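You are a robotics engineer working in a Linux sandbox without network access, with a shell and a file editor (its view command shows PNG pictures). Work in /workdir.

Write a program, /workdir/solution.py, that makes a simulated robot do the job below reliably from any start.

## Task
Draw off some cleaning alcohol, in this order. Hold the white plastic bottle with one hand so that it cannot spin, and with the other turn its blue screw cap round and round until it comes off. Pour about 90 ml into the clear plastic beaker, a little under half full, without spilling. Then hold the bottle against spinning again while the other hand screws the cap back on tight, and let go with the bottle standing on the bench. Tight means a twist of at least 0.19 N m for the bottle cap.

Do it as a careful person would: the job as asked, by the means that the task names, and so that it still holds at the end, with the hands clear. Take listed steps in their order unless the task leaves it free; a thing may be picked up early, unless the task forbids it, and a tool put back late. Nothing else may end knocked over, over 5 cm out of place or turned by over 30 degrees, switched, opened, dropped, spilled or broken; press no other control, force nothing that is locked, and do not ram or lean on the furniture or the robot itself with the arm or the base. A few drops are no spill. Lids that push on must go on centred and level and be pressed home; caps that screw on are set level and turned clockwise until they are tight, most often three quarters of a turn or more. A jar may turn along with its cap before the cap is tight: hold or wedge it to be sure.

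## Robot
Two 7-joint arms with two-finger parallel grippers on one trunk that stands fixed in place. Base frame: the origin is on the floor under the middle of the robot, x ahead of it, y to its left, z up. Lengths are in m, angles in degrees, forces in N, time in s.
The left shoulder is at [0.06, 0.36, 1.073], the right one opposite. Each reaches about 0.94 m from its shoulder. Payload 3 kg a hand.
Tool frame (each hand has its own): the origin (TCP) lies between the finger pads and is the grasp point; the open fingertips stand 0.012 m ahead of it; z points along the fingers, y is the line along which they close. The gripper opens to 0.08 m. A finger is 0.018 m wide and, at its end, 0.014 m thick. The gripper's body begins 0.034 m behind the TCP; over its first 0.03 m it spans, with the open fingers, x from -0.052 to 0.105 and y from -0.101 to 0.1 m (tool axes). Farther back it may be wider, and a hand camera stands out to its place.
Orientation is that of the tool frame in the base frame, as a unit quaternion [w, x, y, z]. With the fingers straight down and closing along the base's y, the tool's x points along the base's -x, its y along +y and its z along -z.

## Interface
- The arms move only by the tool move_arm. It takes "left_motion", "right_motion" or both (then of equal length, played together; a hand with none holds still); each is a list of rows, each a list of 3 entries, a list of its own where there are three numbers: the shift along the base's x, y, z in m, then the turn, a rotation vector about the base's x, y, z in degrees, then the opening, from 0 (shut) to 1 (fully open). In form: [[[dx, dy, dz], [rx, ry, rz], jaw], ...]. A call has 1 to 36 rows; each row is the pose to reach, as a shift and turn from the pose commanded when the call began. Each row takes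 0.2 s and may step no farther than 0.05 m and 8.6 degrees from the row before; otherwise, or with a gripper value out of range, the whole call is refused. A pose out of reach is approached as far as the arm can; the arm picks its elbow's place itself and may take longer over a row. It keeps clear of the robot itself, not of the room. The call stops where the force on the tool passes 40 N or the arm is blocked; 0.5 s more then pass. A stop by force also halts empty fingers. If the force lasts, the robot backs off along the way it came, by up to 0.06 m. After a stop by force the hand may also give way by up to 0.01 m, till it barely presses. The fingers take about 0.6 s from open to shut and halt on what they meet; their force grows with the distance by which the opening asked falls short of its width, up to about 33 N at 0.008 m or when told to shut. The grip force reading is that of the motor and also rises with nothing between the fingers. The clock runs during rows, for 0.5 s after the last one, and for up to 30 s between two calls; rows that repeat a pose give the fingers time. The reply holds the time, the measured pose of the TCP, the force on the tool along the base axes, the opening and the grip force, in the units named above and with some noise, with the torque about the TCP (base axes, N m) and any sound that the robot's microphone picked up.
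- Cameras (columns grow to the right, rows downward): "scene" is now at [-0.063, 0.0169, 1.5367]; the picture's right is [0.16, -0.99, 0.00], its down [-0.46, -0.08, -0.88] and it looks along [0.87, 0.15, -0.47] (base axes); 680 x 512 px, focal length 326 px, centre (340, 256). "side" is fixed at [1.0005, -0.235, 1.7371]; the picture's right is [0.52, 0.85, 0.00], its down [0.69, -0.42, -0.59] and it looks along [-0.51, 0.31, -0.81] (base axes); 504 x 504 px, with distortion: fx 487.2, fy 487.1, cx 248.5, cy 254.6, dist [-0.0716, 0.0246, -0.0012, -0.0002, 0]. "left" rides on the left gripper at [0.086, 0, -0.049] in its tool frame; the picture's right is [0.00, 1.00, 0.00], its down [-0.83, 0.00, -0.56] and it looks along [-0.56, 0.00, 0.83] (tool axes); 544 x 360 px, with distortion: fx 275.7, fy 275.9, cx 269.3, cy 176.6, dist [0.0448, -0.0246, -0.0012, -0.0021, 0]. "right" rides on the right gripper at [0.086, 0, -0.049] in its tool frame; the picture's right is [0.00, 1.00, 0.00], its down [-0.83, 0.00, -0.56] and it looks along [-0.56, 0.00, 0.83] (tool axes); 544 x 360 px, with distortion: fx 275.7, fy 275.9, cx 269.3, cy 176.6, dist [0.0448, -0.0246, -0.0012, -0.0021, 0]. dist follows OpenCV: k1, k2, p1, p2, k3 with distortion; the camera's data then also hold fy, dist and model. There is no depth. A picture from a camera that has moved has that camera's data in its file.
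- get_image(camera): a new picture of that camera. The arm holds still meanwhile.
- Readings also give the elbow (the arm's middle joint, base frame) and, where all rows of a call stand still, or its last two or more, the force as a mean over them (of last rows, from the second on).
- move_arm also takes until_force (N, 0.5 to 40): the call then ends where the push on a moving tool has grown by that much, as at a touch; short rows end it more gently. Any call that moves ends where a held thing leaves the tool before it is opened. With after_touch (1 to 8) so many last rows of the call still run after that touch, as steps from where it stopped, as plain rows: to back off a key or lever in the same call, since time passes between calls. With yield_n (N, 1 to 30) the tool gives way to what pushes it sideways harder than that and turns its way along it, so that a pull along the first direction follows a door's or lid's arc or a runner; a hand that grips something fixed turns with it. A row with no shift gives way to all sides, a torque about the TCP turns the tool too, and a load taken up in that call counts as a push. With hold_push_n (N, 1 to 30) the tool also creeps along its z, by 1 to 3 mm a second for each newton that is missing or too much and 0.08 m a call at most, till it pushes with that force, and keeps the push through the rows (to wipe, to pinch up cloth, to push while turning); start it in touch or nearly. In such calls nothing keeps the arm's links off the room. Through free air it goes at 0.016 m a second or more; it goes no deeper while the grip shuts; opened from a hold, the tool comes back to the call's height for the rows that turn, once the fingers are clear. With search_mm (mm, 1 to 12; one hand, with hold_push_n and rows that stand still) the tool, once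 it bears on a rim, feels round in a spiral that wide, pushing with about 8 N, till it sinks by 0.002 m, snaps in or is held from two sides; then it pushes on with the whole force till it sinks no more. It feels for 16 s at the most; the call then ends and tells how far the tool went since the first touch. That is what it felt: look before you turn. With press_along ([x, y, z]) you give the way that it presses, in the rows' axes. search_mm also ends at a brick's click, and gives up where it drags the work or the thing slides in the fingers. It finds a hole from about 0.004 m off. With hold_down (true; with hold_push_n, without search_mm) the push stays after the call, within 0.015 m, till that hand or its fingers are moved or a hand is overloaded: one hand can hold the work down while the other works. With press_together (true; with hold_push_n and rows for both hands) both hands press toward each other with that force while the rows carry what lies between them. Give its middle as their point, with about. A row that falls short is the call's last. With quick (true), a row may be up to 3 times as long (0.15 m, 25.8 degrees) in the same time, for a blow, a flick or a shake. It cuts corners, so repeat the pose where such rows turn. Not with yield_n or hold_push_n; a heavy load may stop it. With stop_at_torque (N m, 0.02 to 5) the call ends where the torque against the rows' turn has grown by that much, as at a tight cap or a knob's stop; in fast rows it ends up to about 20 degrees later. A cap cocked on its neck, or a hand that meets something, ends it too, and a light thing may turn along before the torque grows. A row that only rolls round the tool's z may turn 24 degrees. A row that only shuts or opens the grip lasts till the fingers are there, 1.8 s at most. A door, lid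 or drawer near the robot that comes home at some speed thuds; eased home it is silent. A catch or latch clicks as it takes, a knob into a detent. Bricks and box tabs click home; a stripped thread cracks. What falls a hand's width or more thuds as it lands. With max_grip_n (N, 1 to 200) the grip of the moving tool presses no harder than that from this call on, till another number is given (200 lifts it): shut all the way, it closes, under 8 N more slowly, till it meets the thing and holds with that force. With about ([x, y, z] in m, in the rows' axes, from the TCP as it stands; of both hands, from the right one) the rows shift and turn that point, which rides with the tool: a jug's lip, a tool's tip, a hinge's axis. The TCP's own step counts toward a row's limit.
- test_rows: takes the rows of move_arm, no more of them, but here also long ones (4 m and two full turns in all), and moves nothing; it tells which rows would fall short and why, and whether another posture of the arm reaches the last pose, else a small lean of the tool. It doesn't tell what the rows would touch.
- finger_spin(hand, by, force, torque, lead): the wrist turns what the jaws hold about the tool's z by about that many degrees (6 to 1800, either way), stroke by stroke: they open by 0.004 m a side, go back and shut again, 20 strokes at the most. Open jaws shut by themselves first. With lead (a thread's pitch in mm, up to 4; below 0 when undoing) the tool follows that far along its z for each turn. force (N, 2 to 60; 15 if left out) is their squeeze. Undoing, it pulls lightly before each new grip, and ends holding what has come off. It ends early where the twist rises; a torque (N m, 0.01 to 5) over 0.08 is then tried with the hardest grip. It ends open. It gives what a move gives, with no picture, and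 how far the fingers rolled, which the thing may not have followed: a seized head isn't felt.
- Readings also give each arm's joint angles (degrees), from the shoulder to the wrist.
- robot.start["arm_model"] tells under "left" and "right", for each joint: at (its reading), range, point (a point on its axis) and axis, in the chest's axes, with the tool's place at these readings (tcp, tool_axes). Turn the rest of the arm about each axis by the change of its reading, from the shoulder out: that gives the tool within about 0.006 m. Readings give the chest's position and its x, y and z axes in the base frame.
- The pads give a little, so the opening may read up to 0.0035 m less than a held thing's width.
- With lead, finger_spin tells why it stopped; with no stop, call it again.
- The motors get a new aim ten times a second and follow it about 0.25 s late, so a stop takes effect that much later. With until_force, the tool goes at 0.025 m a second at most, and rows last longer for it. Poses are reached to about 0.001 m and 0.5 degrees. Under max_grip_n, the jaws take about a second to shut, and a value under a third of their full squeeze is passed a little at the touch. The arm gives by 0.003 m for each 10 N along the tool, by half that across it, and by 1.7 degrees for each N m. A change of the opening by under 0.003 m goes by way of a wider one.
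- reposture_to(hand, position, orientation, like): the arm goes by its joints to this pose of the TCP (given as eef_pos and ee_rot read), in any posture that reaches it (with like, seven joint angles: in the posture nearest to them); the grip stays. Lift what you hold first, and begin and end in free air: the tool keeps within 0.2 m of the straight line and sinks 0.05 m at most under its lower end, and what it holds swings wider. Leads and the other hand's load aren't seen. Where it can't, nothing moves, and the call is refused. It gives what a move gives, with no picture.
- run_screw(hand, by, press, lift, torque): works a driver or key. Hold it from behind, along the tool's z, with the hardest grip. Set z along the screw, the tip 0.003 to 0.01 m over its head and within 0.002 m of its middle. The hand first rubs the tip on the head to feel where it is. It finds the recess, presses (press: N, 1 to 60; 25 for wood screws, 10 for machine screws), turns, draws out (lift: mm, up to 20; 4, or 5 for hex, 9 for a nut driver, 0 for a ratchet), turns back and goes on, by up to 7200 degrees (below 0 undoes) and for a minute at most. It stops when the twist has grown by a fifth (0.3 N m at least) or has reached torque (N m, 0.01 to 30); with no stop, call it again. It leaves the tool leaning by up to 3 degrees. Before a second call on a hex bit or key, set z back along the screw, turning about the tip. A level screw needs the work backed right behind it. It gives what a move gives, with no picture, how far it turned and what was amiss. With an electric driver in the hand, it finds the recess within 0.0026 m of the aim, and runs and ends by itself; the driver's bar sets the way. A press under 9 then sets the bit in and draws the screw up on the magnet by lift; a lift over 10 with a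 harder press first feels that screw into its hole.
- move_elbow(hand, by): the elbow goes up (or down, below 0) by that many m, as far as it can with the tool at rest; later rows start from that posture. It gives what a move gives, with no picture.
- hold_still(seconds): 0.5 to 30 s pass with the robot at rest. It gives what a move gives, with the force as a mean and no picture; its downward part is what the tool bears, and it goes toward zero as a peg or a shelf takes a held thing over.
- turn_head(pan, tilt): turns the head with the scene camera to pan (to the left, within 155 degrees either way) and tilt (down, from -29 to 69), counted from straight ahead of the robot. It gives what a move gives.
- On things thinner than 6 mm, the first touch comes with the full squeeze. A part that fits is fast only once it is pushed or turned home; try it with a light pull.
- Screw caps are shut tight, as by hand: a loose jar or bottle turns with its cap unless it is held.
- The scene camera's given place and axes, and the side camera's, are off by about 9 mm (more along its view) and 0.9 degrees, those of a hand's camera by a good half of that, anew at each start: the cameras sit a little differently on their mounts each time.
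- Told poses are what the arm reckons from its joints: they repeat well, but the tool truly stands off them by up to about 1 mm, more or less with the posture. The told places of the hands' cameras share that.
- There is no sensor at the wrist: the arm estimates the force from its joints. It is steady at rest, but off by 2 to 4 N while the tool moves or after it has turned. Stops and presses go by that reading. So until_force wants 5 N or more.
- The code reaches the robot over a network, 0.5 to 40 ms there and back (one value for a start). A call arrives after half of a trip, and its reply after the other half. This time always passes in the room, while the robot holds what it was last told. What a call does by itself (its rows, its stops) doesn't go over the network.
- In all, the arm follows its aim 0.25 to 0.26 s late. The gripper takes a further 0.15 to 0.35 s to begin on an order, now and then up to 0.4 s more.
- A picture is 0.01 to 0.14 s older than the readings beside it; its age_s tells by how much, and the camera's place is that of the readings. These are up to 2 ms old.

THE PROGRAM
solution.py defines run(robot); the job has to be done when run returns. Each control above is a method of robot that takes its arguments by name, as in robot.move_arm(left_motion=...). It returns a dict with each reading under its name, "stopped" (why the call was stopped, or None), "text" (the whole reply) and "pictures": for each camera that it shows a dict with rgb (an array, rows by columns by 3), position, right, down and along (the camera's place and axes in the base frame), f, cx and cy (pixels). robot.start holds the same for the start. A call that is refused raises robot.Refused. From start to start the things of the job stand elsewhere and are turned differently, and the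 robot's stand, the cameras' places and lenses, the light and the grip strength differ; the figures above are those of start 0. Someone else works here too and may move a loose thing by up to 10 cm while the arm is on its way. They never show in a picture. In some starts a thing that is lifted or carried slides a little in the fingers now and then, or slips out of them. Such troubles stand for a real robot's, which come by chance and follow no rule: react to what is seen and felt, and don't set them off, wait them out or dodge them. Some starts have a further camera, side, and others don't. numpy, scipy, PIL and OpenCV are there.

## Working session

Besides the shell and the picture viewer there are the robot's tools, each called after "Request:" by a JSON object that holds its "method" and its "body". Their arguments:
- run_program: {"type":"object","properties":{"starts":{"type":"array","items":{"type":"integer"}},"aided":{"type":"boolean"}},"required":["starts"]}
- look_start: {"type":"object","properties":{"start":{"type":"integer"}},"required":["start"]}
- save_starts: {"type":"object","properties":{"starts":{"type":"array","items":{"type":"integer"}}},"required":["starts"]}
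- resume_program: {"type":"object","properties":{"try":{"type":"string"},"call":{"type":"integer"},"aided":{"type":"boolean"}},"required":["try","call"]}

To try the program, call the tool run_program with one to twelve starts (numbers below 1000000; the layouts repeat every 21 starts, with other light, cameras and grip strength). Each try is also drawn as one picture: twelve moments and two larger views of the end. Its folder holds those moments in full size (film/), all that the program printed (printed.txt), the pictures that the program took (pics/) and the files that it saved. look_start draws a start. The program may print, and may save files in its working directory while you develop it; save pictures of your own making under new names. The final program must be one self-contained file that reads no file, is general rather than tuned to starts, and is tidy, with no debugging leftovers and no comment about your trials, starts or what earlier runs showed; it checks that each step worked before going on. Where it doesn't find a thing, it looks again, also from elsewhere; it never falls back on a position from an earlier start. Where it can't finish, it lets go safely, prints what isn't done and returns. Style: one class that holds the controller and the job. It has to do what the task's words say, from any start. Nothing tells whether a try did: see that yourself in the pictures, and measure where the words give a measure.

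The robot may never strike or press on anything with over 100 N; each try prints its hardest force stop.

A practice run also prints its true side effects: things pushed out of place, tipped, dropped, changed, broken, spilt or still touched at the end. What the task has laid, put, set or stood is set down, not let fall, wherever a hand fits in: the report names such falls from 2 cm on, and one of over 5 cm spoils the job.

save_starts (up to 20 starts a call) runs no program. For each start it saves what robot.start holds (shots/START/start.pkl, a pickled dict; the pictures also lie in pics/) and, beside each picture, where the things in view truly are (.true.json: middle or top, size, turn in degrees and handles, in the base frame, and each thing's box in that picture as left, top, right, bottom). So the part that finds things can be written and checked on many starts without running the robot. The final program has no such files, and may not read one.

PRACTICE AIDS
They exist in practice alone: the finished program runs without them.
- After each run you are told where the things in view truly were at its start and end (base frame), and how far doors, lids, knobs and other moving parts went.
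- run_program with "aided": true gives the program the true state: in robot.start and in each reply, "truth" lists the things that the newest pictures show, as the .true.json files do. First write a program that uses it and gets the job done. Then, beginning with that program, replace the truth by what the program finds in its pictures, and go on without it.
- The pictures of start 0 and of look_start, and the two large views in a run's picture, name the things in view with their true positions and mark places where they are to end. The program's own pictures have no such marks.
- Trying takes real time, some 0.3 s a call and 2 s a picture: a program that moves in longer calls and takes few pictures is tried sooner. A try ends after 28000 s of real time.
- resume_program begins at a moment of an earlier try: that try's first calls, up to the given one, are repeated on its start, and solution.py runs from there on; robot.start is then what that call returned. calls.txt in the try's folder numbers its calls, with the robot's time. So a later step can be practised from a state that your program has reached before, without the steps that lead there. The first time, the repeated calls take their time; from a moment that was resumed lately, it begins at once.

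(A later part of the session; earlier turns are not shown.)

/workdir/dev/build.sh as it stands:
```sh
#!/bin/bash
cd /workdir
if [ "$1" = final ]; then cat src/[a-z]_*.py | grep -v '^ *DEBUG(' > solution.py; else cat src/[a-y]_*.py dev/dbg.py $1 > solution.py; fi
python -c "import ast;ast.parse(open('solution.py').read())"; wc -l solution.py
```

```bash
cd /workdir && sed -n 400,830p src/f_job.py
```

```text
        plans = self.plan_grips(hand, feet, [HOLD_HEIGHT])
        for_cap = {tuple(foot): self.cap_spots(OTHER[hand], foot)[1].min(initial=9) * self.capped for foot in feet}
        for plan in plans:
            plan.cost += 0.6 * for_cap[tuple(plan.foot)] + 0.5 * shortfall(-apart(plan.foot, shoulder), -REACH_FROM_ABOVE, -0.68)
            plan.cost += 0.5 * shortfall(self.to_edge[map_cell(plan.foot)], 0, 0.11) + 3 * apart(plan.foot, self.place["bottle"])
        if plans and "cap" in self.place:
            holders = arm_balls(self.arms[hand], np.array([plan.end for plan in plans]), gripper_balls(0.058, HOLD_HEIGHT))
            over_cap = self.place["cap"] + np.outer([0.06, 0.1, 0.14, 0.2], UP), np.zeros(4)
            for plan, gap in zip(plans, gap_between(*holders, *over_cap)):
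                plan.cost += shortfall(gap, 0.07, 0.12)
        plans = [plan for plan in plans if plan.cost < HOPELESS]
        plans.sort(key=lambda plan: plan.cost)
        for wrist in (1, -1) if self.to_pour else ():
            alike = [plan for plan in plans if np.sign(plan.end[4]) == wrist]
            pours = self.plan_pours(hand, alike[0].end) if alike else []
            for plan in alike:
                plan.cost += min(pours[0].cost, 4) if pours else 4
        return plans

    # ------------------------------------------------------------ handling the bottle

    def take_bottle(self, plan):
        hand, axes = plan.hand, aim(plan.bearing, 0.0)
        DEBUG("take", plan)

        def path():
            return self.grip_path(self.place["bottle"] + plan.height * UP, axes)

        self.park(OTHER[hand])
        self.travel(hand, path()[0], plan.start)
        for leg, share in ((0, 0.4), (0, 1), (1, 0.45)):
            self.move(hand, between(*path()[leg:leg + 2], share), pace=0.6)
            view = self.look(hand)
            self.confirm("beaker", without(view, (BODY, CAP_ON), self.confirm("bottle", view)), may_be_hidden=True)
        self.move(hand, between(*path()[1:], 0.45), path()[2], pace=0.4)
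        lie = upright_lie(plan.height)
        self.grip = SimpleNamespace(hand=hand, height=plan.height, lie=lie, known_lie=lie, first_seen=lie, aloft=False)
        self.jaws(hand, 0.064, 0.0)
        if not self.holds(hand, 0.058):
            raise RuntimeError("the fingers didn't close on the bottle")
        near = np.arange(-0.009, 0.0091, 0.003)
        self.grip.first_seen = self.see_in_hand(hand, self.bottle_parts(), lie + choices(near, near / 3, near, [0]))
        if np.abs(self.grip.first_seen - lie).max() > 0.007:
            raise RuntimeError("the bottle isn't in the middle of the fingers")

    def carry(self, *poses, watcher=None):
        """Moves the bottle gently, with a look every few centimetres; the hand makes up for small slides."""
        hand, lie = self.grip.hand, self.grip.lie
        self.grip.aloft = True
        for start, end in zip((self.pose(hand),) + poses, poses):
            legs = strides(start, end, 0.09, 50) if strides(start, end, 0.002, 1) > 1 else 0
            for leg in range(1, legs + 1):
                position, axes = between(start, end, leg / legs)
                self.move(hand, (position - axes[:, 0] * (self.grip.lie - lie)[0], axes), pace=0.6)
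                self.check_grip()
                if watcher:
                    self.confirm("beaker", self.look(watcher), may_be_hidden=True)

    def set_down(self, plan):
        hand = self.grip.hand
        self.carry(*self.carry_path(self.pose(hand), self.grip.lie, plan.foot, plan.bearing, plan.lift)[1:3])
        self.move(hand, self.carry_path(self.pose(hand), self.grip.lie, plan.foot, plan.bearing, 0.007)[2], pace=0.4)
        if not self.touch_down(hand, 0.016):
            raise RuntimeError("the bottle didn't meet the bench")
        self.place["bottle"], self.grip.aloft = plan.foot, False
        self.let_go()

    def let_go(self):
        """Opens the fingers little by little, so that the bottle stays put, and withdraws."""
        if self.grip:
            self.park(OTHER[self.grip.hand])
            hand, self.grip = self.grip.hand, None
            width = self.reading[f"{hand}_gripper_width"]
            self.jaws(hand, *np.minimum(width + np.array([0.004, 0.008, 0.08]), 0.08))
            self.move(hand, self.grip_path(*self.pose(hand))[1], pace=0.4)
            view = self.look(hand)
            self.rise(hand)
            self.confirm("bottle", view)

    def fetch(self, cost_here):
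        """Carries the bottle to a place that suits both hands, if that is worth it. Tells whether it did."""
        spots = self.free_spots(0.08, ("bottle",))[::2]
        spots = spots[np.abs(spots[:, 1]) < 0.24]
        stations = sorted((plan for hand in SIDE for plan in self.plan_stations(hand, spots)), key=lambda plan: plan.cost)
        feet = np.array(list(dict.fromkeys(tuple(plan.foot) for plan in stations))[:8])
        worth = {tuple(plan.foot): plan.cost for plan in reversed(stations)}
        plans = []
        for hand in SIDE if stations else ():
            for grip in self.plan_grips(hand, [self.place["bottle"]], (HOLD_HEIGHT, 0.078, 0.086))[:8]:
                grip.cost += 0.4 + 70 * (grip.height - HOLD_HEIGHT)
                plans += [SimpleNamespace(grip=grip, carry=carry, cost=grip.cost + carry.cost + worth[tuple(carry.foot)])
                          for carry in self.plan_carries(hand, grip.end, upright_lie(grip.height), feet)]
        plan = min(plans, key=lambda plan: plan.cost, default=None)
        if plan is None or plan.cost > cost_here:
            return False
        DEBUG("fetch", cost_here, plan.cost, plan.carry)
        self.take_bottle(plan.grip)
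        self.set_down(plan.carry)
        self.let_go()
        return True

    def hold_for_capping(self):
        """Holds the bottle on the bench where the other hand reaches its cap. Gives that other hand."""
        def here():
            return [plan for hand in SIDE for plan in self.plan_stations(hand, self.place["bottle"][None])]

        plans = here()
        cost = min([plan.cost for plan in plans], default=HOPELESS)
        if cost > (2.5 if self.capped else 9) and self.fetch(cost):
            plans = here()
        self.take_bottle(cheapest(plans, "hold the bottle"))
        return OTHER[self.grip.hand]

    def hold_for_pouring(self):
        """Takes the bottle anew unless the present grip suits. Gives the plans for pouring and for watching."""
        plan, watch = self.plan_watched_pour() if self.grip else (None, None)
        if plan is None or plan.cost > 4.5:
            self.let_go()
            grips = []
            for hand in SIDE:
                for grip in self.plan_grips(hand, [self.place["bottle"]], [HOLD_HEIGHT]):
                    if sum(other.hand == hand and other.end[4] * grip.end[4] > 0 for other in grips) < 2:
                        grip.cost += min([plan.cost for plan in self.plan_pours(hand, grip.end)], default=HOPELESS)
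                        grips.append(grip)
            self.take_bottle(cheapest([grip for grip in grips if grip.cost < HOPELESS], "pour into the beaker"))
            plan, watch = self.plan_watched_pour()
        if plan is None:
            raise RuntimeError("found no way to watch the beaker while pouring")
        return plan, watch

    # ------------------------------------------------------------ handling the cap

    def plan_from_above(self, hand, spots, costs):
        """Ways from where this hand is to a cap on any of these spots, clear of the bottle and its hand."""
        position, axes = self.pose(hand)
        options = choices(np.c_[spots, costs], np.arange(-160, 161, 20))
        turned = aim(bearing_of(axes[:, 0]) + options[:, 4], 90.0)
        path = [(position, axes), (at_height(options[:, :3], position[2]), turned), (options[:, :3] + CAP_GRIP * UP, turned)]
        other_arm = self.balls_of(OTHER[hand], self.posture(OTHER[hand]))
        cost, above = self.rehearse(hand, self.posture(hand), path[:2], gripper_balls(0.05), ("bottle", "cap"))
        cost = np.maximum(cost, self.rehearse(hand, above, path[1:], gripper_balls(0.05), ("cap",), other_arm)[0])
        return feasible(cost + options[:, 3] + np.abs(options[:, 4]) / 600, foot=options[:, :3], axes=turned)

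    def tip_path(self, first, last, lift):
        """Down to a fallen cap, over with it and away. Where it is taken and left is told as foot, bearing and pitch."""
        over = np.concatenate([last[..., :4], first[..., 4:]], -1)
        stages = [(first, 0.12), (first, 0.04), (first, 0), (first, lift), (over, lift), (last, 0.016), (last, 0.001), (last, 0.12)]
        return [(at_height(hold[..., :3], self.bench + TIP_HEIGHT + rise), aim(hold[..., 3], hold[..., 4])) for hold, rise in stages]

    def plan_tips(self, hand, options):
        """The feasible ones among these arguments of tip_path."""
        first, last, lift = options[:, :5], options[:, 5:10], options[:, 10]
        path, plans = self.tip_path(first, last, lift), []
        for wrist in (-90, 90):
            start = seeded(self.arms[hand], FROM_ABOVE + np.radians(wrist) * np.eye(7)[6], *path[0])
            cost = self.rehearse(hand, start, path, gripper_balls(0.05), ("cap",))[0] + 8 * lift + 5 * apart(last[:, :3], self.place["cap"])
            plans += feasible(cost, hand=[hand] * len(cost), first=first, last=last, lift=lift, start=start)
        return sorted(plans, key=lambda plan: plan.cost)

    def plan_righting(self, hand):
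        """Steps that bring the fallen cap to a roomy place and tip it over till its open end is down; else none."""
        spots, costs = self.cap_spots(hand, self.place["bottle"])
        options = np.array([[*place, 115, *place, 32, 0.016] for place in choices(spots[costs < HOPELESS][::3], range(-120, 121, 30))])
        for tip in self.plan_tips(hand, options)[:1] if len(options) else ():
            if abs(self.cap_faces[2]) < 0.5:
                holds = [(bearing_of(-self.cap_faces), pitch, 32) for pitch in (100, 80)]
            else:
                holds = [(bearing, pitch, pitch) for bearing in range(-180, 180, 20) for pitch in (90, 55)]
            options = [[*self.place["cap"], bearing, pitch, *tip.last[:4], last_pitch, lift]
                       for bearing, pitch, last_pitch in holds for lift in (0.03, 0.16)]
            for bring in self.plan_tips(hand, np.array(options))[:1]:
                return [bring, tip, tip] if self.cap_faces[2] > 0.5 else [bring]
        return []

    def tip_cap(self, plan):
        hand = plan.hand
        DEBUG("tip", plan, self.cap_faces)
        self.park(OTHER[hand])
        above, near = self.tip_path(np.r_[self.place["cap"], plan.first[3:]], plan.last, plan.lift)[:2]
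        self.travel(hand, self.overhead(hand, *above), plan.start)
        self.move(hand, above, near, pace=0.7)
        self.confirm_cap(hand)
        path = self.tip_path(np.r_[self.place["cap"], plan.first[3:]], plan.last, plan.lift)
        self.jaws(hand, 0.05)
        self.grip_cap(hand, path[2][0] - CAP_GRIP * UP, path[2][1])
        self.move(hand, *path[3:7], pace=0.5)
        self.jaws(hand, 0.034, 0.038, 0.05)
        self.move(hand, path[7], pace=0.5)
        self.jaws(hand, 0.08)
        turn = path[6][1] @ path[2][1].T
        self.place["cap"] = at_height(plan.last[:3] + turn @ UP * (0.008 - TIP_HEIGHT) * self.cap_faces[2], self.bench)
        self.cap_faces = turn @ self.cap_faces

    def right_cap(self):
        """Sees to it that the loose cap lies with its open end down and within reach from above."""
        if self.cap_faces[2] < -0.5 and min(apart(self.place["cap"], arm.points[0]) for arm in self.arms.values()) < REACH_FROM_ABOVE:
            return
        ways = [steps for hand in SIDE if (steps := self.plan_righting(hand))]
        if not ways:
            self.fetch(HOPELESS)
            raise RuntimeError("there was no room to turn the cap the right way up")
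        for plan in min(ways, key=lambda steps: steps[0].cost + steps[-1].cost):
            self.tip_cap(plan)
        self.cap_faces = -UP

    def grip_cap(self, hand, foot, axes):
        self.move(hand, (foot + CAP_GRIP * UP, axes), pace=0.25)
        self.jaws(hand, 0.036, 0.0)
        if not self.holds(hand, 0.032):
            raise RuntimeError("the fingers didn't close on the cap")

    def lay_cap_aside(self):
        hand = self.cap_hand
        spots, costs = self.cap_spots(hand, self.place["bottle"])
        best = np.argsort(costs)[:60]
        plan = cheapest(self.plan_from_above(hand, spots[best], costs[best]), "lay the cap aside")
        DEBUG("cap spot", plan.foot, plan.cost)
        self.move(hand, (at_height(plan.foot, self.pose(hand)[0][2]), plan.axes), pace=0.5)
        self.move(hand, (plan.foot + (CAP_GRIP + 0.012) * UP, plan.axes), pace=0.6)
        self.touch_down(hand, 0.018)
        self.place["cap"], self.cap_hand = plan.foot, None
        self.jaws(hand, 0.034, 0.038, 0.05)
        self.move(hand, (plan.foot + 0.06 * UP, plan.axes), pace=0.4)
        self.confirm_cap(hand)
        self.opening[hand] = 0.08
        self.rise(hand)

    def pick_up_cap(self, hand):
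        """Grips the cap that lies on the bench. Gives its lie in the fingers as the camera sees it."""
        cap = self.place["cap"] = at_height(self.sight(hand, CAP, self.place["cap"]), self.bench)
        axes = cheapest(self.plan_from_above(hand, [cap], [0]), "pick up the cap").axes
        self.opening[hand] = 0.05
        self.move(hand, (cap + SIGHT_HEIGHT * UP, axes), (cap + 0.05 * UP, axes), pace=0.8)
        self.confirm_cap(hand)
        self.grip_cap(hand, self.place["cap"] + 0.001 * UP, axes)
        near = np.arange(-0.006, 0.0061, 0.003)
        first_seen = self.see_in_hand(hand, HELD_CAP, CAP_LIE + choices(near, near / 3, near, [0]))
        self.cap_hand = hand
        return first_seen

    def set_cap_on(self, hand, neck, first_seen):
        """Brings the held cap over the neck of a bottle with that foot and lowers it onto the thread."""
        position, axes = self.pose(hand)
        self.move(hand, (position + 0.015 * UP, axes), pace=0.25)
        self.move(hand, *[(at_height(over, self.bench + CAP_CARRY), axes) for over in (position, neck)], pace=0.5)
        near = np.arange(-0.012, 0.0121, 0.003)
        slide = self.see_in_hand(hand, HELD_CAP, first_seen + choices(near, [0], near, near * 30)) - first_seen
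        if not self.holds(hand, 0.032) or np.any(np.abs(slide) > [0.007, 0.004, 0.009, 0.12]):
            raise RuntimeError("the cap has slid in the fingers")
        on_seat = neck + (CAP_SEAT + CAP_GRIP + 0.001) * UP - axes @ np.where(np.abs(slide) > 0.0015, slide, 0)[:3]
        self.move(hand, (on_seat + 0.019 * UP, axes), pace=0.3)
        self.touch_down(hand, 0.021)
        if self.pose(hand)[0][2] > on_seat[2] + 0.007:
            self.follow(hand, [self.pose(hand)] * 3, hold_push_n=8, search_mm=6)
        DEBUG("on neck", self.pose(hand)[0] - on_seat)
        if self.pose(hand)[0][2] > on_seat[2] + 0.007 or self.cap_off_seat() > 0.0055:
            self.move(hand, (at_height(self.pose(hand)[0], self.bench + CAP_CARRY), axes), pace=0.3)
            raise RuntimeError("the cap didn't go over the neck")
        self.cap_hand, self.capped = None, True
        self.jaws(hand, 0.035, 0.05)

    def cap_off_seat(self):
        """How far the cap is above its seat, as the hand that holds the bottle sees it."""
        view = self.look(self.grip.hand)
        rise, score = cap_rise([view], *stance(self.pose(self.grip.hand), self.grip.first_seen), 0.001)
        DEBUG("cap rise", rise, score)
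        return rise if score > 0.1 else BOTTLE_HEIGHT - CAP_SEAT

    # ------------------------------------------------------------ the job

    def uncap(self):
        hand = self.hold_for_capping()
        cap = self.sight(hand, CAP, self.place["bottle"] + CAP_SEAT * UP)
        axes = aim(bearing_of(self.pose(hand)[1][:, 0]), 90.0)
        self.opening[hand] = 0.05
        self.move(hand, (cap + 0.04 * UP, axes), pace=0.6)
        self.grip_cap(hand, cap, axes)
        for force in (30, 45, 60):
            self.reading = self.robot.finger_spin(hand=hand, by=-720, force=force, lead=-THREAD_PITCH_MM)
            if "come off" in (self.reading["stopped"] or ""):
                break
        else:
            raise RuntimeError("the cap didn't come off")
        self.jaws(hand, 0.0)
        position, axes = self.pose(hand)
        self.move(hand, (at_height(position, self.bench + CAP_CARRY), axes), pace=0.25)
        if not self.holds(hand, 0.032):
            raise RuntimeError("the cap slipped out of the fingers")
        self.cap_hand, self.capped = hand, False
        self.lay_cap_aside()

    def poured_ml(self, hand):
        """What this hand's camera sees in the beaker."""
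        for _ in range(3):
            view = self.look(hand)
            level, strength = liquid_level(view, self.confirm("beaker", view))
            seen = ML_PER_METRE * (level - BEAKER_FLOOR) if strength > 0.016 else 0.0
            DEBUG("level", level, strength, round(seen))
            if seen > self.most_seen_ml - 15:
                self.most_seen_ml = max(self.most_seen_ml, seen)
                return seen
        raise RuntimeError("the liquid in the beaker isn't seen clearly")

    def tilt_till_enough(self, style):
        """Tilts the bottle step by step, by less as less is missing."""
        hand, tilt, missing = self.grip.hand, self.dry_tilt, WANTED_ML - self.most_seen_ml
        while missing > 3:
            tilt += np.clip(0.55 * missing / ML_PER_DEGREE, 0.4, 2.5)
            DEBUG("tilt", tilt, missing)
            if tilt > 100:
                raise RuntimeError("no more liquid is seen to arrive in the beaker")
            self.move(hand, self.pour_pose(self.grip.lie, style, tilt), pace=0.25)
            self.dry_tilt = max(self.dry_tilt, tilt - 3)
            self.wait(3.5)
            self.check_grip()
            missing = WANTED_ML - self.poured_ml(OTHER[hand])

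    def retrace(self, keep=0):
        while len(self.way_back) > keep:
            self.move(*self.way_back.pop(), pace=0.6)
            self.wait(1)

    def pour(self):
        plan, watch = self.hold_for_pouring()
        hand, watcher = self.grip.hand, OTHER[self.grip.hand]
        DEBUG("pour", plan, "watch", watch.cost, watch.low[0], np.degrees(watch.start).round())
        home = SimpleNamespace(foot=self.place["bottle"], bearing=bearing_of(self.pose(hand)[1][:, 2]), lift=plan.lift)

        def tilt_to(tilt):
            self.carry(self.pour_pose(self.grip.lie, plan.style, tilt), watcher=watcher)
            self.way_back.append((hand, self.pose(hand)))

        self.travel(watcher, watch.high, watch.start)
        self.confirm("beaker", self.look(watcher), may_be_hidden=True)
        self.carry(*plan.path[1:3], watcher=watcher)
        tilt_to(0)
        tilt_to(45)
        self.way_back.insert(1, (watcher, watch.high))
        self.move(watcher, watch.low, pace=0.8)
        while self.poured_ml(watcher) < WANTED_ML - 7:
            tilt_to(65)
            self.tilt_till_enough(plan.style)
            self.retrace(keep=3)
        self.to_pour = False
        self.retrace()
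        self.check_grip()
        self.set_down(home)

    def recap(self):
        hand = self.hold_for_capping()
        neck = at_height(self.sight(hand, RING, self.place["bottle"]), self.bench)
        self.set_cap_on(hand, neck, self.pick_up_cap(hand))
        self.grip_cap(hand, neck + (CAP_SEAT + 0.004) * UP, aim(bearing_of(self.pose(hand)[1][:, 0]), 90.0))
        self.opening[hand] = 0.05
        for force in (30, 45, 60):
            self.reading = self.robot.finger_spin(hand=hand, by=720, force=force, torque=TIGHT_NM, lead=THREAD_PITCH_MM)
            if "torque asked" in (self.reading["stopped"] or ""):
                break
        else:
            raise RuntimeError("the cap didn't get tight")
        if self.cap_off_seat() > 0.0012:
            raise RuntimeError("the cap is stuck above its seat")
        self.tightened = True

    def stand_bottle_nearby(self):
        """Sets a lifted bottle down on the nearest free place, or where it came from."""
        hand = self.grip.hand
        self.check_grip()
        below = at_height(self.pose(hand)[0], self.bench)
        spots = self.free_spots(0.06, ("bottle",))
        spots = np.vstack([self.place["bottle"], spots[np.argsort(apart(spots, below))[:30]]])
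        plans = self.plan_carries(hand, self.posture(hand), self.grip.lie, spots)
        for plan in plans:
            plan.cost += 8 * apart(plan.foot, below) + 5 * apart(plan.foot, self.place["bottle"])
        self.set_down(cheapest(plans, "set the bottle down"))

    def clear_hands(self):
        """Sets down whatever is held and takes both hands away."""
        self.retrace()
        if self.cap_hand and self.reading[f"{self.cap_hand}_gripper_width"] > 0.01:
            self.lay_cap_aside()
        self.cap_hand = None
        for hand in SIDE:
            if not (self.grip and self.grip.hand == hand):
                self.jaws(hand, 0.08)
                self.park(hand)
        if self.grip:
            hand = self.grip.hand
            if self.grip.aloft and self.reading[f"{hand}_gripper_width"] > 0.015:
                self.stand_bottle_nearby()
            self.let_go()
            self.park(hand)

    def give_up(self):
        """Lets go as gently as it still can, and tells what isn't done."""
        with suppress(RuntimeError, self.robot.Refused):
            self.clear_hands()
        for hand in SIDE:
            with suppress(RuntimeError, self.robot.Refused):
                if self.opening[hand] == 0:
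                    self.touch_down(hand, self.pose(hand)[0][2] - self.bench)
                    self.jaws(hand, 0.08)
                self.rise(hand)
        left = [("pouring 90 ml into the beaker", self.to_pour), ("screwing the cap back on tight", not self.tightened)]
        print("Not done:", "; ".join(step for step, undone in left if undone) or "seeing the bottle stand free")

    def run(self):
        for self.setbacks in range(ATTEMPTS):
            try:
                if self.setbacks:
                    self.clear_hands()
                self.survey(SURVEY_SHIFTS[self.setbacks % len(SURVEY_SHIFTS)])
                if self.capped and not self.tightened:
                    self.uncap()
                if self.to_pour:
                    self.pour()
                if not self.tightened:
                    self.right_cap()
                    self.recap()
                self.clear_hands()
                print(f"Done: about {self.most_seen_ml:.0f} ml are in the beaker and the cap is tight.")
                return
            except (RuntimeError, self.robot.Refused) as trouble:
                DEBUG("SETBACK", trouble)
                print(f"Setback: {trouble}")
        self.give_up()
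```

```bash
cd /workdir && dev/build.sh && cat dev/lg.sh && nproc && df -h . | tail -1
```

```text
1434 solution.py
#!/bin/bash
# lg.sh run from to : short log
awk -v a=${2:-0} -v b=${3:-9999} '/^  #/{n=substr($1,2)+0} n>=a&&n<=b' runs/$1/log.txt | sed -E 's/ K=.*//; s/follow<//; s/picture<look<//; s/move_arm //; s/<run//g; s/ \[\] / /; s/, /,/g; s/ q \[[^]]*\]//; s/\b0\.([0-9])/.\1/g' | cut -c1-${4:-230}
2
/dev/vda        252G  3.9G   78G   5% /
```

Request:
{"method": "run_program", "body": {"starts": [124,125,126,127,128,129,130,131,132,133,134,135]}}

```text
start 124: the program ran to its end; ended at 2393 s after 1361 calls; force stops 0; side effects: none; picture: runs/027_start124/film.png
truly, at the start (base frame, m): isopropanol bottle middle [0.724, 0.234, 0.976], turned 9.0 degrees; plastic beaker middle [0.682, 0.055, 0.942], turned -77.0 degrees; bottle cap middle [0.724, 0.234, 1.045], turned 9.0 degrees
truly, at the end (base frame, m): isopropanol bottle middle [0.726, 0.073, 0.976], turned -19.0 degrees; plastic beaker middle [0.665, -0.009, 0.942], turned -77.0 degrees; bottle cap middle [0.701, 0.449, 0.91], turned 91.0 degrees
truly, parts that move: left rework bench drawer slides from 0 (shut) to 415 (open) mm: 0 at the start, 0 to 0 on the way, 0 at the end; parts scale tare button slides from 0 (shut) to 2 (open) mm: -0 at the start, -0 to -0 on the way, -0 at the end; right rework bench drawer slides from 0 (shut) to 415 (open) mm: 0 at the start, 0 to 0 on the way, 0 at the end
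Setback: the liquid in the beaker isn't seen clearly
Setback: the liquid in the beaker isn't seen clearly
Setback: the liquid in the beaker isn't seen clearly
Setback: the beaker is no longer seen where it was
Setback: the beaker is no longer seen where it was
Setback: the liquid in the beaker isn't seen clearly
Setback: the liquid in the beaker isn't seen clearly
Setback: the bottle has slid in the fingers
Setback: the bottle has slid in the fingers
Setback: the liquid in the beaker isn't seen clearly
Setback: the beaker is no longer seen where it was
Setback: the liquid in the beaker isn't seen clearly
Setback: the bottle is no longer seen where it was
Setback: the liquid in the beaker isn't seen clearly
Setback: the beaker is no longer seen where it was
Setback: the liquid in the beaker isn't seen clearly
Setback: the beaker is no longer seen where it was
Setback: the liquid in the beaker isn't seen clearly
Setback: the liquid in the beaker isn't seen clearly
Setback: the liquid in the beaker isn't seen clearly
Not done: pouring 90 ml into the beaker; screwing the cap back on tight

start 125: the program ran to its end; ended at 435 s after 215 calls; force stops 0; side effects: none; picture: runs/027_start125/film.png
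truly, at the start (base frame, m): isopropanol bottle middle [0.707, 0.057, 0.976], turned -180.0 degrees; plastic beaker middle [0.828, -0.001, 0.942], turned -85.0 degrees; bottle cap middle [0.707, 0.057, 1.045], turned -180.0 degrees; parts scale tare button middle [0.662, -0.255, 0.921], slid to -0.0 (shut 0.0, open 0.002); parts scale middle [0.748, -0.2, 0.911], turned -90.0 degrees; safety goggles middle [0.948, 0.4, 0.939], turned -70.0 degrees
truly, at the end (base frame, m): isopropanol bottle middle [0.71, 0.051, 0.976], turned -179.0 degrees; plastic beaker middle [0.828, -0.001, 0.942], turned -85.0 degrees; parts scale tare button middle [0.662, -0.255, 0.921], slid to -0.0 (shut 0.0, open 0.002)
truly, parts that move: parts scale tare button slides from 0 (shut) to 2 (open) mm: -0 at the start, -0 to -0 on the way, -0 at the end; left rework bench drawer slides from 0 (shut) to 415 (open) mm: 0 at the start, 0 to 0 on the way, 0 at the end; right rework bench drawer slides from 0 (shut) to 415 (open) mm: 0 at the start, 0 to 0 on the way, 0 at the end
Done: about 92 ml are in the beaker and the cap is tight.

start 126: the program ran to its end; ended at 430 s after 220 calls; force stops 0; side effects: none; picture: runs/027_start126/film.png
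truly, at the start (base frame, m): isopropanol bottle middle [0.61, 0.19, 0.976], turned 91.0 degrees; plastic beaker middle [0.827, -0.106, 0.942], turned -100.0 degrees; bottle cap middle [0.61, 0.19, 1.045], turned 91.0 degrees
truly, at the end (base frame, m): isopropanol bottle middle [0.607, 0.186, 0.976], turned 98.0 degrees; plastic beaker middle [0.827, -0.106, 0.942], turned -100.0 degrees; bottle cap middle [0.607, 0.186, 1.046], turned -85.0 degrees; parts scale tare button middle [0.662, -0.305, 0.921], slid to -0.0 (shut 0.0, open 0.002)
truly, parts that move: left rework bench drawer slides from 0 (shut) to 415 (open) mm: 0 at the start, 0 to 0 on the way, 0 at the end; parts scale tare button slides from 0 (shut) to 2 (open) mm: -0 at the start, -0 to -0 on the way, -0 at the end; right rework bench drawer slides from 0 (shut) to 415 (open) mm: 0 at the start, 0 to 0 on the way, 0 at the end
Done: about 93 ml are in the beaker and the cap is tight.

start 127: the program ran to its end; ended at 434 s after 227 calls; force stops 0; side effects: none; picture: runs/027_start127/film.png
truly, at the start (base frame, m): isopropanol bottle middle [0.637, 0.166, 0.976], turned 14.0 degrees; plastic beaker middle [0.913, -0.151, 0.942], turned 69.0 degrees; bottle cap middle [0.637, 0.166, 1.045], turned 14.0 degrees; parts scale tare button middle [0.662, -0.255, 0.921], slid to -0.0 (shut 0.0, open 0.002); parts scale middle [0.748, -0.2, 0.911], turned -90.0 degrees
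truly, at the end (base frame, m): isopropanol bottle middle [0.638, 0.168, 0.976], turned 12.0 degrees; plastic beaker middle [0.913, -0.151, 0.942], turned 69.0 degrees; bottle cap middle [0.638, 0.168, 1.046], turned 179.0 degrees; parts scale tare button middle [0.662, -0.255, 0.921], slid to -0.0 (shut 0.0, open 0.002)
truly, parts that move: parts scale tare button slides from 0 (shut) to 2 (open) mm: -0 at the start, -0 to -0 on the way, -0 at the end; left rework bench drawer slides from 0 (shut) to 415 (open) mm: 0 at the start, 0 to 0 on the way, 0 at the end; right rework bench drawer slides from 0 (shut) to 415 (open) mm: 0 at the start, 0 to 0 on the way, 0 at the end
Done: about 91 ml are in the beaker and the cap is tight.

start 128: the program ran to its end; ended at 446 s after 224 calls; force stops 0; side effects: none; picture: runs/027_start128/film.png
truly, at the start (base frame, m): isopropanol bottle middle [0.73, 0.112, 0.976], turned 101.0 degrees; plastic beaker middle [0.879, -0.091, 0.942], turned 96.0 degrees; parts scale tare button middle [0.662, -0.355, 0.921], slid to -0.0 (shut 0.0, open 0.002); parts scale middle [0.748, -0.3, 0.911], turned -90.0 degrees; bottle cap middle [0.73, 0.112, 1.045], turned 101.0 degrees
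truly, at the end (base frame, m): isopropanol bottle middle [0.732, 0.112, 0.976], turned 106.0 degrees; plastic beaker middle [0.879, -0.091, 0.942], turned 96.0 degrees; parts scale tare button middle [0.662, -0.355, 0.921], slid to -0.0 (shut 0.0, open 0.002)
truly, parts that move: parts scale tare button slides from 0 (shut) to 2 (open) mm: -0 at the start, -0 to -0 on the way, -0 at the end; left rework bench drawer slides from 0 (shut) to 415 (open) mm: 0 at the start, 0 to 0 on the way, 0 at the end
Done: about 92 ml are in the beaker and the cap is tight.

start 129: the program ran to its end; ended at 529 s after 276 calls; force stops 0; side effects: none; picture: runs/027_start129/film.png
truly, at the start (base frame, m): isopropanol bottle middle [0.799, 0.237, 0.976], turned -3.0 degrees; plastic beaker middle [0.909, -0.097, 0.942], turned 120.0 degrees; bottle cap middle [0.799, 0.237, 1.045], turned -3.0 degrees; parts scale tare button middle [0.712, -0.305, 0.921], slid to -0.0 (shut 0.0, open 0.002)
truly, at the end (base frame, m): isopropanol bottle middle [0.728, 0.201, 0.976], turned -5.0 degrees; plastic beaker middle [0.909, -0.097, 0.942], turned 120.0 degrees; bottle cap middle [0.728, 0.201, 1.046], turned 112.0 degrees; parts scale tare button middle [0.712, -0.305, 0.921], slid to -0.0 (shut 0.0, open 0.002)
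truly, parts that move: parts scale tare button slides from 0 (shut) to 2 (open) mm: -0 at the start, -0 to -0 on the way, -0 at the end; left rework bench drawer slides from 0 (shut) to 415 (open) mm: 0 at the start, 0 to 0 on the way, 0 at the end; right rework bench drawer slides from 0 (shut) to 415 (open) mm: 0 at the start, 0 to 0 on the way, 0 at the end
Done: about 89 ml are in the beaker and the cap is tight.

start 130: the program ran to its end; ended at 550 s after 289 calls; force stops 0; side effects: none; picture: runs/027_start130/film.png
truly, at the start (base frame, m): isopropanol bottle middle [0.764, 0.064, 0.976], turned -169.0 degrees; plastic beaker middle [0.957, 0.177, 0.942], turned 97.0 degrees; bottle cap middle [0.764, 0.064, 1.045], turned -169.0 degrees; parts scale tare button middle [0.712, -0.255, 0.921], slid to -0.0 (shut 0.0, open 0.002)
truly, at the end (base frame, m): isopropanol bottle middle [0.698, -0.026, 0.976], turned -166.0 degrees; plastic beaker middle [0.957, 0.177, 0.942], turned 97.0 degrees
truly, parts that move: parts scale tare button slides from 0 (shut) to 2 (open) mm: -0 at the start, -0 to -0 on the way, -0 at the end; left rework bench drawer slides from 0 (shut) to 415 (open) mm: 0 at the start, 0 to 0 on the way, 0 at the end; right rework bench drawer slides from 0 (shut) to 415 (open) mm: 0 at the start, 0 to 0 on the way, 0 at the end
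Setback: the bottle is no longer seen where it was
Done: about 90 ml are in the beaker and the cap is tight.

start 131: the program ran to its end; ended at 481 s after 244 calls; force stops 0; side effects: none; picture: runs/027_start131/film.png
truly, at the start (base frame, m): isopropanol bottle middle [0.834, 0.127, 0.976], turned -130.0 degrees; plastic beaker middle [0.661, 0.078, 0.942], turned -33.0 degrees
truly, at the end (base frame, m): isopropanol bottle middle [0.678, 0.2, 0.976], turned -128.0 degrees; plastic beaker middle [0.661, 0.078, 0.942], turned -33.0 degrees; bottle cap middle [0.678, 0.2, 1.046], turned 45.0 degrees; parts scale tare button middle [0.712, -0.305, 0.921], slid to -0.0 (shut 0.0, open 0.002)
truly, parts that move: left rework bench drawer slides from 0 (shut) to 415 (open) mm: 0 at the start, 0 to 0 on the way, 0 at the end; parts scale tare button slides from 0 (shut) to 2 (open) mm: -0 at the start, -0 to -0 on the way, -0 at the end
Done: about 92 ml are in the beaker and the cap is tight.

start 132: the program ran to its end; ended at 418 s after 212 calls; force stops 0; side effects: none; picture: runs/027_start132/film.png
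truly, at the start (base frame, m): isopropanol bottle middle [0.669, 0.125, 0.976], turned 94.0 degrees; plastic beaker middle [0.765, 0.079, 0.942], turned -109.0 degrees; bottle cap middle [0.669, 0.125, 1.045], turned 94.0 degrees; parts scale tare button middle [0.712, -0.355, 0.921], slid to -0.0 (shut 0.0, open 0.002); parts scale middle [0.798, -0.3, 0.911], turned -90.0 degrees
truly, at the end (base frame, m): isopropanol bottle middle [0.668, 0.127, 0.976], turned 94.0 degrees; plastic beaker middle [0.765, 0.079, 0.942], turned -109.0 degrees; bottle cap middle [0.668, 0.127, 1.046], turned -92.0 degrees; parts scale tare button middle [0.712, -0.355, 0.921], slid to -0.0 (shut 0.0, open 0.002)
truly, parts that move: parts scale tare button slides from 0 (shut) to 2 (open) mm: -0 at the start, -0 to -0 on the way, -0 at the end; left rework bench drawer slides from 0 (shut) to 415 (open) mm: 0 at the start, 0 to 0 on the way, 0 at the end
Done: about 91 ml are in the beaker and the cap is tight.

start 133: the program ran to its end; ended at 710 s after 386 calls; force stops 0; side effects: none; picture: runs/027_start133/film.png
truly, at the start (base frame, m): isopropanol bottle middle [0.793, -0.026, 0.976], turned -122.0 degrees; plastic beaker middle [0.639, -0.139, 0.942], turned -97.0 degrees; parts scale tare button middle [0.712, -0.355, 0.921], slid to -0.0 (shut 0.0, open 0.002); bottle cap middle [0.793, -0.026, 1.045], turned -122.0 degrees; parts scale middle [0.798, -0.3, 0.911], turned -90.0 degrees
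truly, at the end (base frame, m): isopropanol bottle middle [0.703, 0.104, 0.976], turned -115.0 degrees; plastic beaker middle [0.639, -0.139, 0.942], turned -97.0 degrees; parts scale tare button middle [0.712, -0.355, 0.921], slid to -0.0 (shut 0.0, open 0.002)
truly, parts that move: parts scale tare button slides from 0 (shut) to 2 (open) mm: -0 at the start, -0 to -0 on the way, -0 at the end; left rework bench drawer slides from 0 (shut) to 415 (open) mm: 0 at the start, 0 to 0 on the way, 0 at the end
Setback: the left hand didn't get there (stopped in row 17 (left hand): the held thing left the tool; the commanded pose is now the measured one)
Setback: the left hand didn't get there (it fell short)
Done: about 87 ml are in the beaker and the cap is tight.

start 134: the program ran to its end; ended at 676 s after 361 calls; force stops 0; side effects: none; picture: runs/027_start134/film.png
truly, at the start (base frame, m): isopropanol bottle middle [0.855, 0.182, 0.976], turned 58.0 degrees; plastic beaker middle [0.726, 0.107, 0.942], turned -161.0 degrees; parts scale tare button middle [0.712, -0.305, 0.921], slid to -0.0 (shut 0.0, open 0.002)
truly, at the end (base frame, m): isopropanol bottle middle [0.677, 0.221, 0.976], turned 43.0 degrees; plastic beaker middle [0.726, 0.107, 0.942], turned -161.0 degrees; bottle cap middle [0.677, 0.221, 1.046], turned 120.0 degrees; parts scale tare button middle [0.712, -0.305, 0.921], slid to -0.0 (shut 0.0, open 0.002)
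truly, parts that move: parts scale tare button slides from 0 (shut) to 2 (open) mm: -0 at the start, -0 to -0 on the way, -0 at the end; left rework bench drawer slides from 0 (shut) to 415 (open) mm: 0 at the start, 0 to 0 on the way, 0 at the end
Setback: the beaker is no longer seen where it was
Setback: the beaker is no longer seen where it was
Setback: the beaker is no longer seen where it was
Done: about 89 ml are in the beaker and the cap is tight.

start 135: the program ran to its end; ended at 2070 s after 1128 calls; force stops 0; side effects: none; picture: runs/027_start135/film.png
truly, at the start (base frame, m): isopropanol bottle middle [0.78, -0.095, 0.976], turned 65.0 degrees; plastic beaker middle [0.885, -0.022, 0.942], turned 14.0 degrees; parts scale tare button middle [0.712, -0.355, 0.921], slid to -0.0 (shut 0.0, open 0.002); bottle cap middle [0.78, -0.095, 1.045], turned 65.0 degrees; parts scale middle [0.798, -0.3, 0.911], turned -90.0 degrees
truly, at the end (base frame, m): isopropanol bottle middle [0.682, 0.026, 0.976], turned 111.0 degrees; plastic beaker middle [0.885, -0.022, 0.942], turned 14.0 degrees; bottle cap middle [0.675, 0.374, 0.91], turned 69.0 degrees; parts scale tare button middle [0.712, -0.355, 0.921], slid to -0.0 (shut 0.0, open 0.002)
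truly, parts that move: parts scale tare button slides from 0 (shut) to 2 (open) mm: -0 at the start, -0 to -0 on the way, -0 at the end; left rework bench drawer slides from 0 (shut) to 415 (open) mm: 0 at the start, 0 to 0 on the way, 0 at the end
Setback: the bottle has slid in the fingers
Setback: the bottle has slid in the fingers
Setback: the bottle has slid in the fingers
Setback: the bottle has slid in the fingers
Setback: the left hand didn't get there (stopped in row 22 (left hand): the held thing left the tool; the commanded pose is now the measured one)
Setback: the cap doesn't lie as it was thought to
Setback: the cap doesn't lie as it was thought to
Setback: the cap doesn't lie as it was thought to
Setback: the cap doesn't lie as it was thought to
Setback: the cap doesn't lie as it was thought to
Setback: the cap doesn't lie as it was thought to
Setback: the cap doesn't lie as it was thought to
Setback: the cap doesn't lie as it was thought to
Setback: the cap doesn't lie as it was thought to
Setback: the left hand didn't get there (stopped in row 23 (left hand): the held thing left the tool; the commanded pose is now the measured one)
Setback: the cap doesn't lie as it was thought to
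Setback: the cap doesn't lie as it was thought to
Setback: the cap doesn't lie as it was thought to
Setback: the cap doesn't lie as it was thought to
Setback: the cap doesn't lie as it was thought to
Not done: screwing the cap back on tight
```

```bash
cd /workdir && grep -n -E "SETBACK|^level|^tilt|^survey|^pour|^take|confirm wide" runs/027_start124/log.txt | cut -c1-220 | head -120
```

```text
24:survey bottle [0.7243 0.2356 0.8978] 0.3477
26:survey beaker [0.683  0.0564 0.8978] 0.4432
35:take {'cost': 3.614, 'hand': 'right', 'foot': [0.724, 0.236, 0.898], 'bearing': 11.871, 'height': 0.062, 'start': [49, 23, 4, 94, -119, 48, -53], 'end': [45, 60, 2, 62, -129, 46, -43]}
45:confirm wide beaker [0.6902 0.0525 0.8978] 0.1332
50:confirm wide beaker [0.7265 0.0764 0.8978] 0.0185
55:confirm wide beaker [0.6581 0.1611 0.8978] 0.0336
89:pour {'cost': 2.432, 'style': [-26.258, -1.0, 50.0, -30.0], 'lift': 0.018, 'end': [30, 21, 9, 104, -54, 54, -176]} watch 1.2533 [0.6749 0.1725 1.1245] [  7.   8.  -2.  94.  15.  76. -84.]
132:level 0.0625 0.0069 0
138:tilt 79.5 90.0
145:level 0.065 0.0161 145
151:level 0.0653 0.0056 0
154:level 0.0613 0.0074 0
157:level 0.0668 0.0084 0
158:SETBACK the liquid in the beaker isn't seen clearly
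216:survey bottle [0.6761 0.2016 0.8978] 0.3528
218:survey cap [0.701  0.4516 0.8978] 0.604
221:survey beaker [0.6831 0.0562 0.8978] 0.4435
229:take {'cost': 2.051, 'hand': 'left', 'foot': [0.676, 0.202, 0.898], 'bearing': -59.426, 'height': 0.062, 'start': [-5, -7, -8, 134, 100, 75, 52], 'end': [2, 25, -2, 124, 117, 75, 28]}
252:pour {'cost': 1.74, 'style': [-49.996, 1.0, 5.0, 0.0], 'lift': 0.018, 'end': [19, 25, -6, 110, 132, 52, -63]} watch 1.0425 [ 0.6472 -0.0166  1.0892] [ 22.  -3.  -1. 109.  11.  63. -47.]
283:level 0.0628 0.0018 0
286:level 0.065 0.004 0
289:level 0.0623 0.004 0
290:SETBACK the liquid in the beaker isn't seen clearly
343:survey bottle [0.6753 0.1992 0.8978] 0.3357
345:survey cap [0.7013 0.4518 0.8978] 0.5961
348:survey beaker [0.6831 0.0564 0.8978] 0.4407
356:take {'cost': 2.131, 'hand': 'left', 'foot': [0.675, 0.199, 0.898], 'bearing': -59.648, 'height': 0.062, 'start': [-5, -7, -8, 134, 100, 75, 52], 'end': [2, 25, -2, 124, 117, 75, 28]}
381:pour {'cost': 1.799, 'style': [-61.977, 1.0, 5.0, 30.0], 'lift': 0.018, 'end': [16, 30, -4, 104, 118, 60, -55]} watch 1.0783 [0.6157 0.0114 1.0892] [ 32. -11.   1. 120.   0.  57.  -0.]
416:level 0.063 0.0033 0
419:level 0.0628 0.0037 0
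422:level 0.0613 0.0029 0
423:SETBACK the liquid in the beaker isn't seen clearly
474:survey bottle [0.6744 0.151  0.8978] 0.3216
476:survey cap [0.7012 0.4515 0.8978] 0.5809
479:survey beaker [0.6832 0.0562 0.8978] 0.4422
488:take {'cost': 2.277, 'hand': 'left', 'foot': [0.674, 0.151, 0.898], 'bearing': -63.79, 'height': 0.062, 'start': [-48, -7, 38, 132, 103, 79, 53], 'end': [-33, 34, 41, 120, 106, 58, 22]}
503:confirm wide beaker [ 0.6914 -0.0071  0.8978] 0.5128
504:SETBACK the beaker is no longer seen where it was
532:survey bottle [0.6747 0.1506 0.8978] 0.3479
534:survey cap [0.7009 0.4514 0.8978] 0.6059
537:survey beaker [0.6834 0.056  0.8978] 0.4494
546:take {'cost': 2.333, 'hand': 'left', 'foot': [0.675, 0.151, 0.898], 'bearing': -78.821, 'height': 0.062, 'start': [-47, 10, 38, 116, 86, 86, 56], 'end': [-32, 39, 38, 113, 86, 65, 34]}
556:confirm wide beaker [0.574  0.1538 0.8978] 0.1756
561:confirm wide beaker [ 0.7594 -0.0004  0.8978] 0.1817
566:confirm wide beaker [ 0.7661 -0.0151  0.8978] 0.2119
572:pour {'cost': 1.781, 'style': [-50.0, 1.0, 5.0, 0.0], 'lift': 0.018, 'end': [-13, 29, 31, 108, 126, 42, -71]} watch 1.1114 [ 0.6887 -0.025   1.0892] [ 15.  19.  -0.  79.  15.  80. -82.]
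577:confirm wide beaker [ 0.6654 -0.0072  0.8978] 0.4898
578:SETBACK the beaker is no longer seen where it was
617:survey bottle [0.6753 0.1512 0.8978] 0.3454
619:survey cap [0.7012 0.4519 0.8978] 0.5873
622:survey beaker [ 0.6666 -0.0083  0.8978] 0.4532
630:take {'cost': 2.309, 'hand': 'left', 'foot': [0.675, 0.151, 0.898], 'bearing': -78.748, 'height': 0.062, 'start': [-4, 8, -9, 116, 90, 92, 56], 'end': [4, 32, -2, 113, 101, 83, 35]}
645:confirm wide beaker [ 0.7646 -0.0016  0.8978] 0.172
650:confirm wide beaker [ 0.7698 -0.0148  0.8978] 0.2177
657:pour {'cost': 1.688, 'style': [-67.264, 1.0, 5.0, 0.0], 'lift': 0.018, 'end': [20, 32, -3, 100, 117, 58, -53]} watch 1.1828 [ 0.6668 -0.1243  0.9835] [ -4.  15.  -9. 101.  73.  96.  62.]
685:level 0.065 0.0027 0
688:level 0.0248 0.0022 0
691:level 0.065 0.0015 0
692:SETBACK the liquid in the beaker isn't seen clearly
744:survey bottle [0.6754 0.1242 0.8978] 0.3464
746:survey cap [0.7011 0.4515 0.8978] 0.5823
749:survey beaker [ 0.6666 -0.0083  0.8978] 0.4388
758:take {'cost': 2.17, 'hand': 'left', 'foot': [0.675, 0.124, 0.898], 'bearing': -50.967, 'height': 0.062, 'start': [8, -15, -5, 141, 117, 56, 45], 'end': [13, 24, -1, 125, 137, 67, 21]}
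772:confirm wide beaker [ 0.6687 -0.0199  0.8978] 0.3966
783:pour {'cost': 1.72, 'style': [-91.267, 1.0, 5.0, 0.0], 'lift': 0.018, 'end': [18, 45, -4, 80, 96, 77, -41]} watch 1.3046 [ 0.6368 -0.1204  0.9835] [-48.  -8.  36. 127.  82.  83.  61.]
817:level 0.069 0.0017 0
820:level 0.0673 0.0043 0
823:level 0.0675 0.0016 0
824:SETBACK the liquid in the beaker isn't seen clearly
880:survey bottle [0.7515 0.0529 0.8978] 0.3503
882:survey cap [0.7011 0.4517 0.8978] 0.6072
885:survey beaker [ 0.6665 -0.0085  0.8978] 0.4425
893:take {'cost': 3.025, 'hand': 'left', 'foot': [0.751, 0.053, 0.898], 'bearing': -98.95, 'height': 0.062, 'start': [-25, 47, 37, 68, 63, 88, 73], 'end': [-14, 61, 35, 73, 63, 75, 55]}
906:confirm wide beaker [ 0.815  -0.0409  0.8978] 0.2292
916:pour {'cost': 1.861, 'style': [-91.285, 1.0, 5.0, 0.0], 'lift': 0.018, 'end': [-14, 54, 44, 81, 65, 55, -38]} watch 1.2463 [ 0.6092 -0.066   1.0892] [ 23. -17.  -0. 126.   6.  58. -25.]
939:SETBACK the bottle has slid in the fingers
947:SETBACK the bottle has slid in the fingers
994:survey bottle [0.7772 0.0248 0.8978] 0.3632
996:survey cap [0.7013 0.4515 0.8978] 0.5778
999:survey beaker [ 0.6666 -0.0084  0.8978] 0.4283
1008:take {'cost': 2.161, 'hand': 'left', 'foot': [0.777, 0.025, 0.898], 'bearing': -85.056, 'height': 0.062, 'start': [-26, 35, 38, 86, 76, 72, 65], 'end': [-11, 59, 36, 78, 76, 60, 49]}
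1031:pour {'cost': 1.831, 'style': [-79.276, 1.0, 5.0, 30.0], 'lift': 0.018, 'end': [-14, 45, 40, 91, 84, 48, -48]} watch 1.0671 [ 0.6261 -0.0787  1.0892] [ 18. -11.  -2. 119.  11.  62. -48.]
1070:level 0.0628 0.005 0
1073:level 0.0525 0.002 0
1076:level 0.063 0.0031 0
1077:SETBACK the liquid in the beaker isn't seen clearly
1133:survey bottle [0.6772 0.1239 0.8978] 0.3653
1135:survey cap [0.7013 0.4513 0.8978] 0.6117
1138:survey beaker [ 0.6667 -0.009   0.8978] 0.4469
1146:take {'cost': 2.433, 'hand': 'left', 'foot': [0.677, 0.124, 0.898], 'bearing': -50.94, 'height': 0.062, 'start': [-40, -19, 40, 142, 122, 68, 51], 'end': [-29, 32, 43, 123, 129, 53, 9]}
1164:confirm wide beaker [ 0.669  -0.0314  0.8978] 0.3686
1165:SETBACK the beaker is no longer seen where it was
1198:survey bottle [0.677  0.1244 0.8978] 0.342
1200:survey cap [0.7013 0.4518 0.8978] 0.5901
1203:survey beaker [ 0.6665 -0.0084  0.8978] 0.4561
1211:take {'cost': 2.677, 'hand': 'left', 'foot': [0.677, 0.124, 0.898], 'bearing': -80.9, 'height': 0.062, 'start': [-44, 12, 38, 114, 85, 84, 57], 'end': [-28, 40, 38, 110, 86, 65, 35]}
1224:confirm wide beaker [ 0.7672 -0.0101  0.8978] 0.2211
1229:confirm wide beaker [ 0.7705 -0.0275  0.8978] 0.2401
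1235:pour {'cost': 2.028, 'style': [-67.276, 1.0, 5.0, 30.0], 'lift': 0.018, 'end': [-9, 37, 33, 99, 105, 44, -59]} watch 1.1663 [ 0.6087 -0.109   0.9835] [-41. -32.  33. 147.  99.  76.  64.]
1269:level 0.0568 0.0012 0
1272:level 0.067 0.0033 0
1275:level 0.0298 0.001 0
1276:SETBACK the liquid in the beaker isn't seen clearly
1310:confirm wide bottle [0.6739 0.0969 0.8978] 0.185
1311:SETBACK the bottle is no longer seen where it was
1338:survey bottle [0.6747 0.0984 0.8978] 0.3466
1340:survey cap [0.7012 0.4516 0.8978] 0.6081
1343:survey beaker [ 0.6665 -0.0088  0.8978] 0.4443
1351:take {'cost': 2.482, 'hand': 'left', 'foot': [0.675, 0.098, 0.898], 'bearing': -83.056, 'height': 0.062, 'start': [41, 16, -53, 113, 99, 100, 57], 'end': [40, 41, -38, 110, 117, 99, 41]}
1364:confirm wide beaker [ 0.7663 -0.0249  0.8978] 0.2188
1369:confirm wide beaker [ 0.7603 -0.0405  0.8978] 0.2505
1375:pour {'cost': 2.239, 'style': [-91.306, 1.0, 5.0, 30.0], 'lift': 0.018, 'end': [44, 53, -43, 81, 120, 94, -36]} watch 1.1454 [ 0.5963 -0.0494  1.0892] [ 27. -20.   2. 128.   1.  57.  -1.]
1408:level 0.0625 0.0044 0
1411:level 0.0623 0.0015 0
1414:level 0.0658 0.0036 0
1415:SETBACK the liquid in the beaker isn't seen clearly
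1470:survey bottle [0.6764 0.0967 0.8978] 0.3383
1472:survey cap [0.7015 0.4519 0.8978] 0.5898
1475:survey beaker [ 0.6667 -0.0086  0.8978] 0.4575
1484:take {'cost': 2.186, 'hand': 'left', 'foot': [0.676, 0.097, 0.898], 'bearing': -68.134, 'height': 0.062, 'start': [-42, -3, 39, 129, 103, 76, 53], 'end': [-26, 36, 40, 116, 106, 56, 24]}
```

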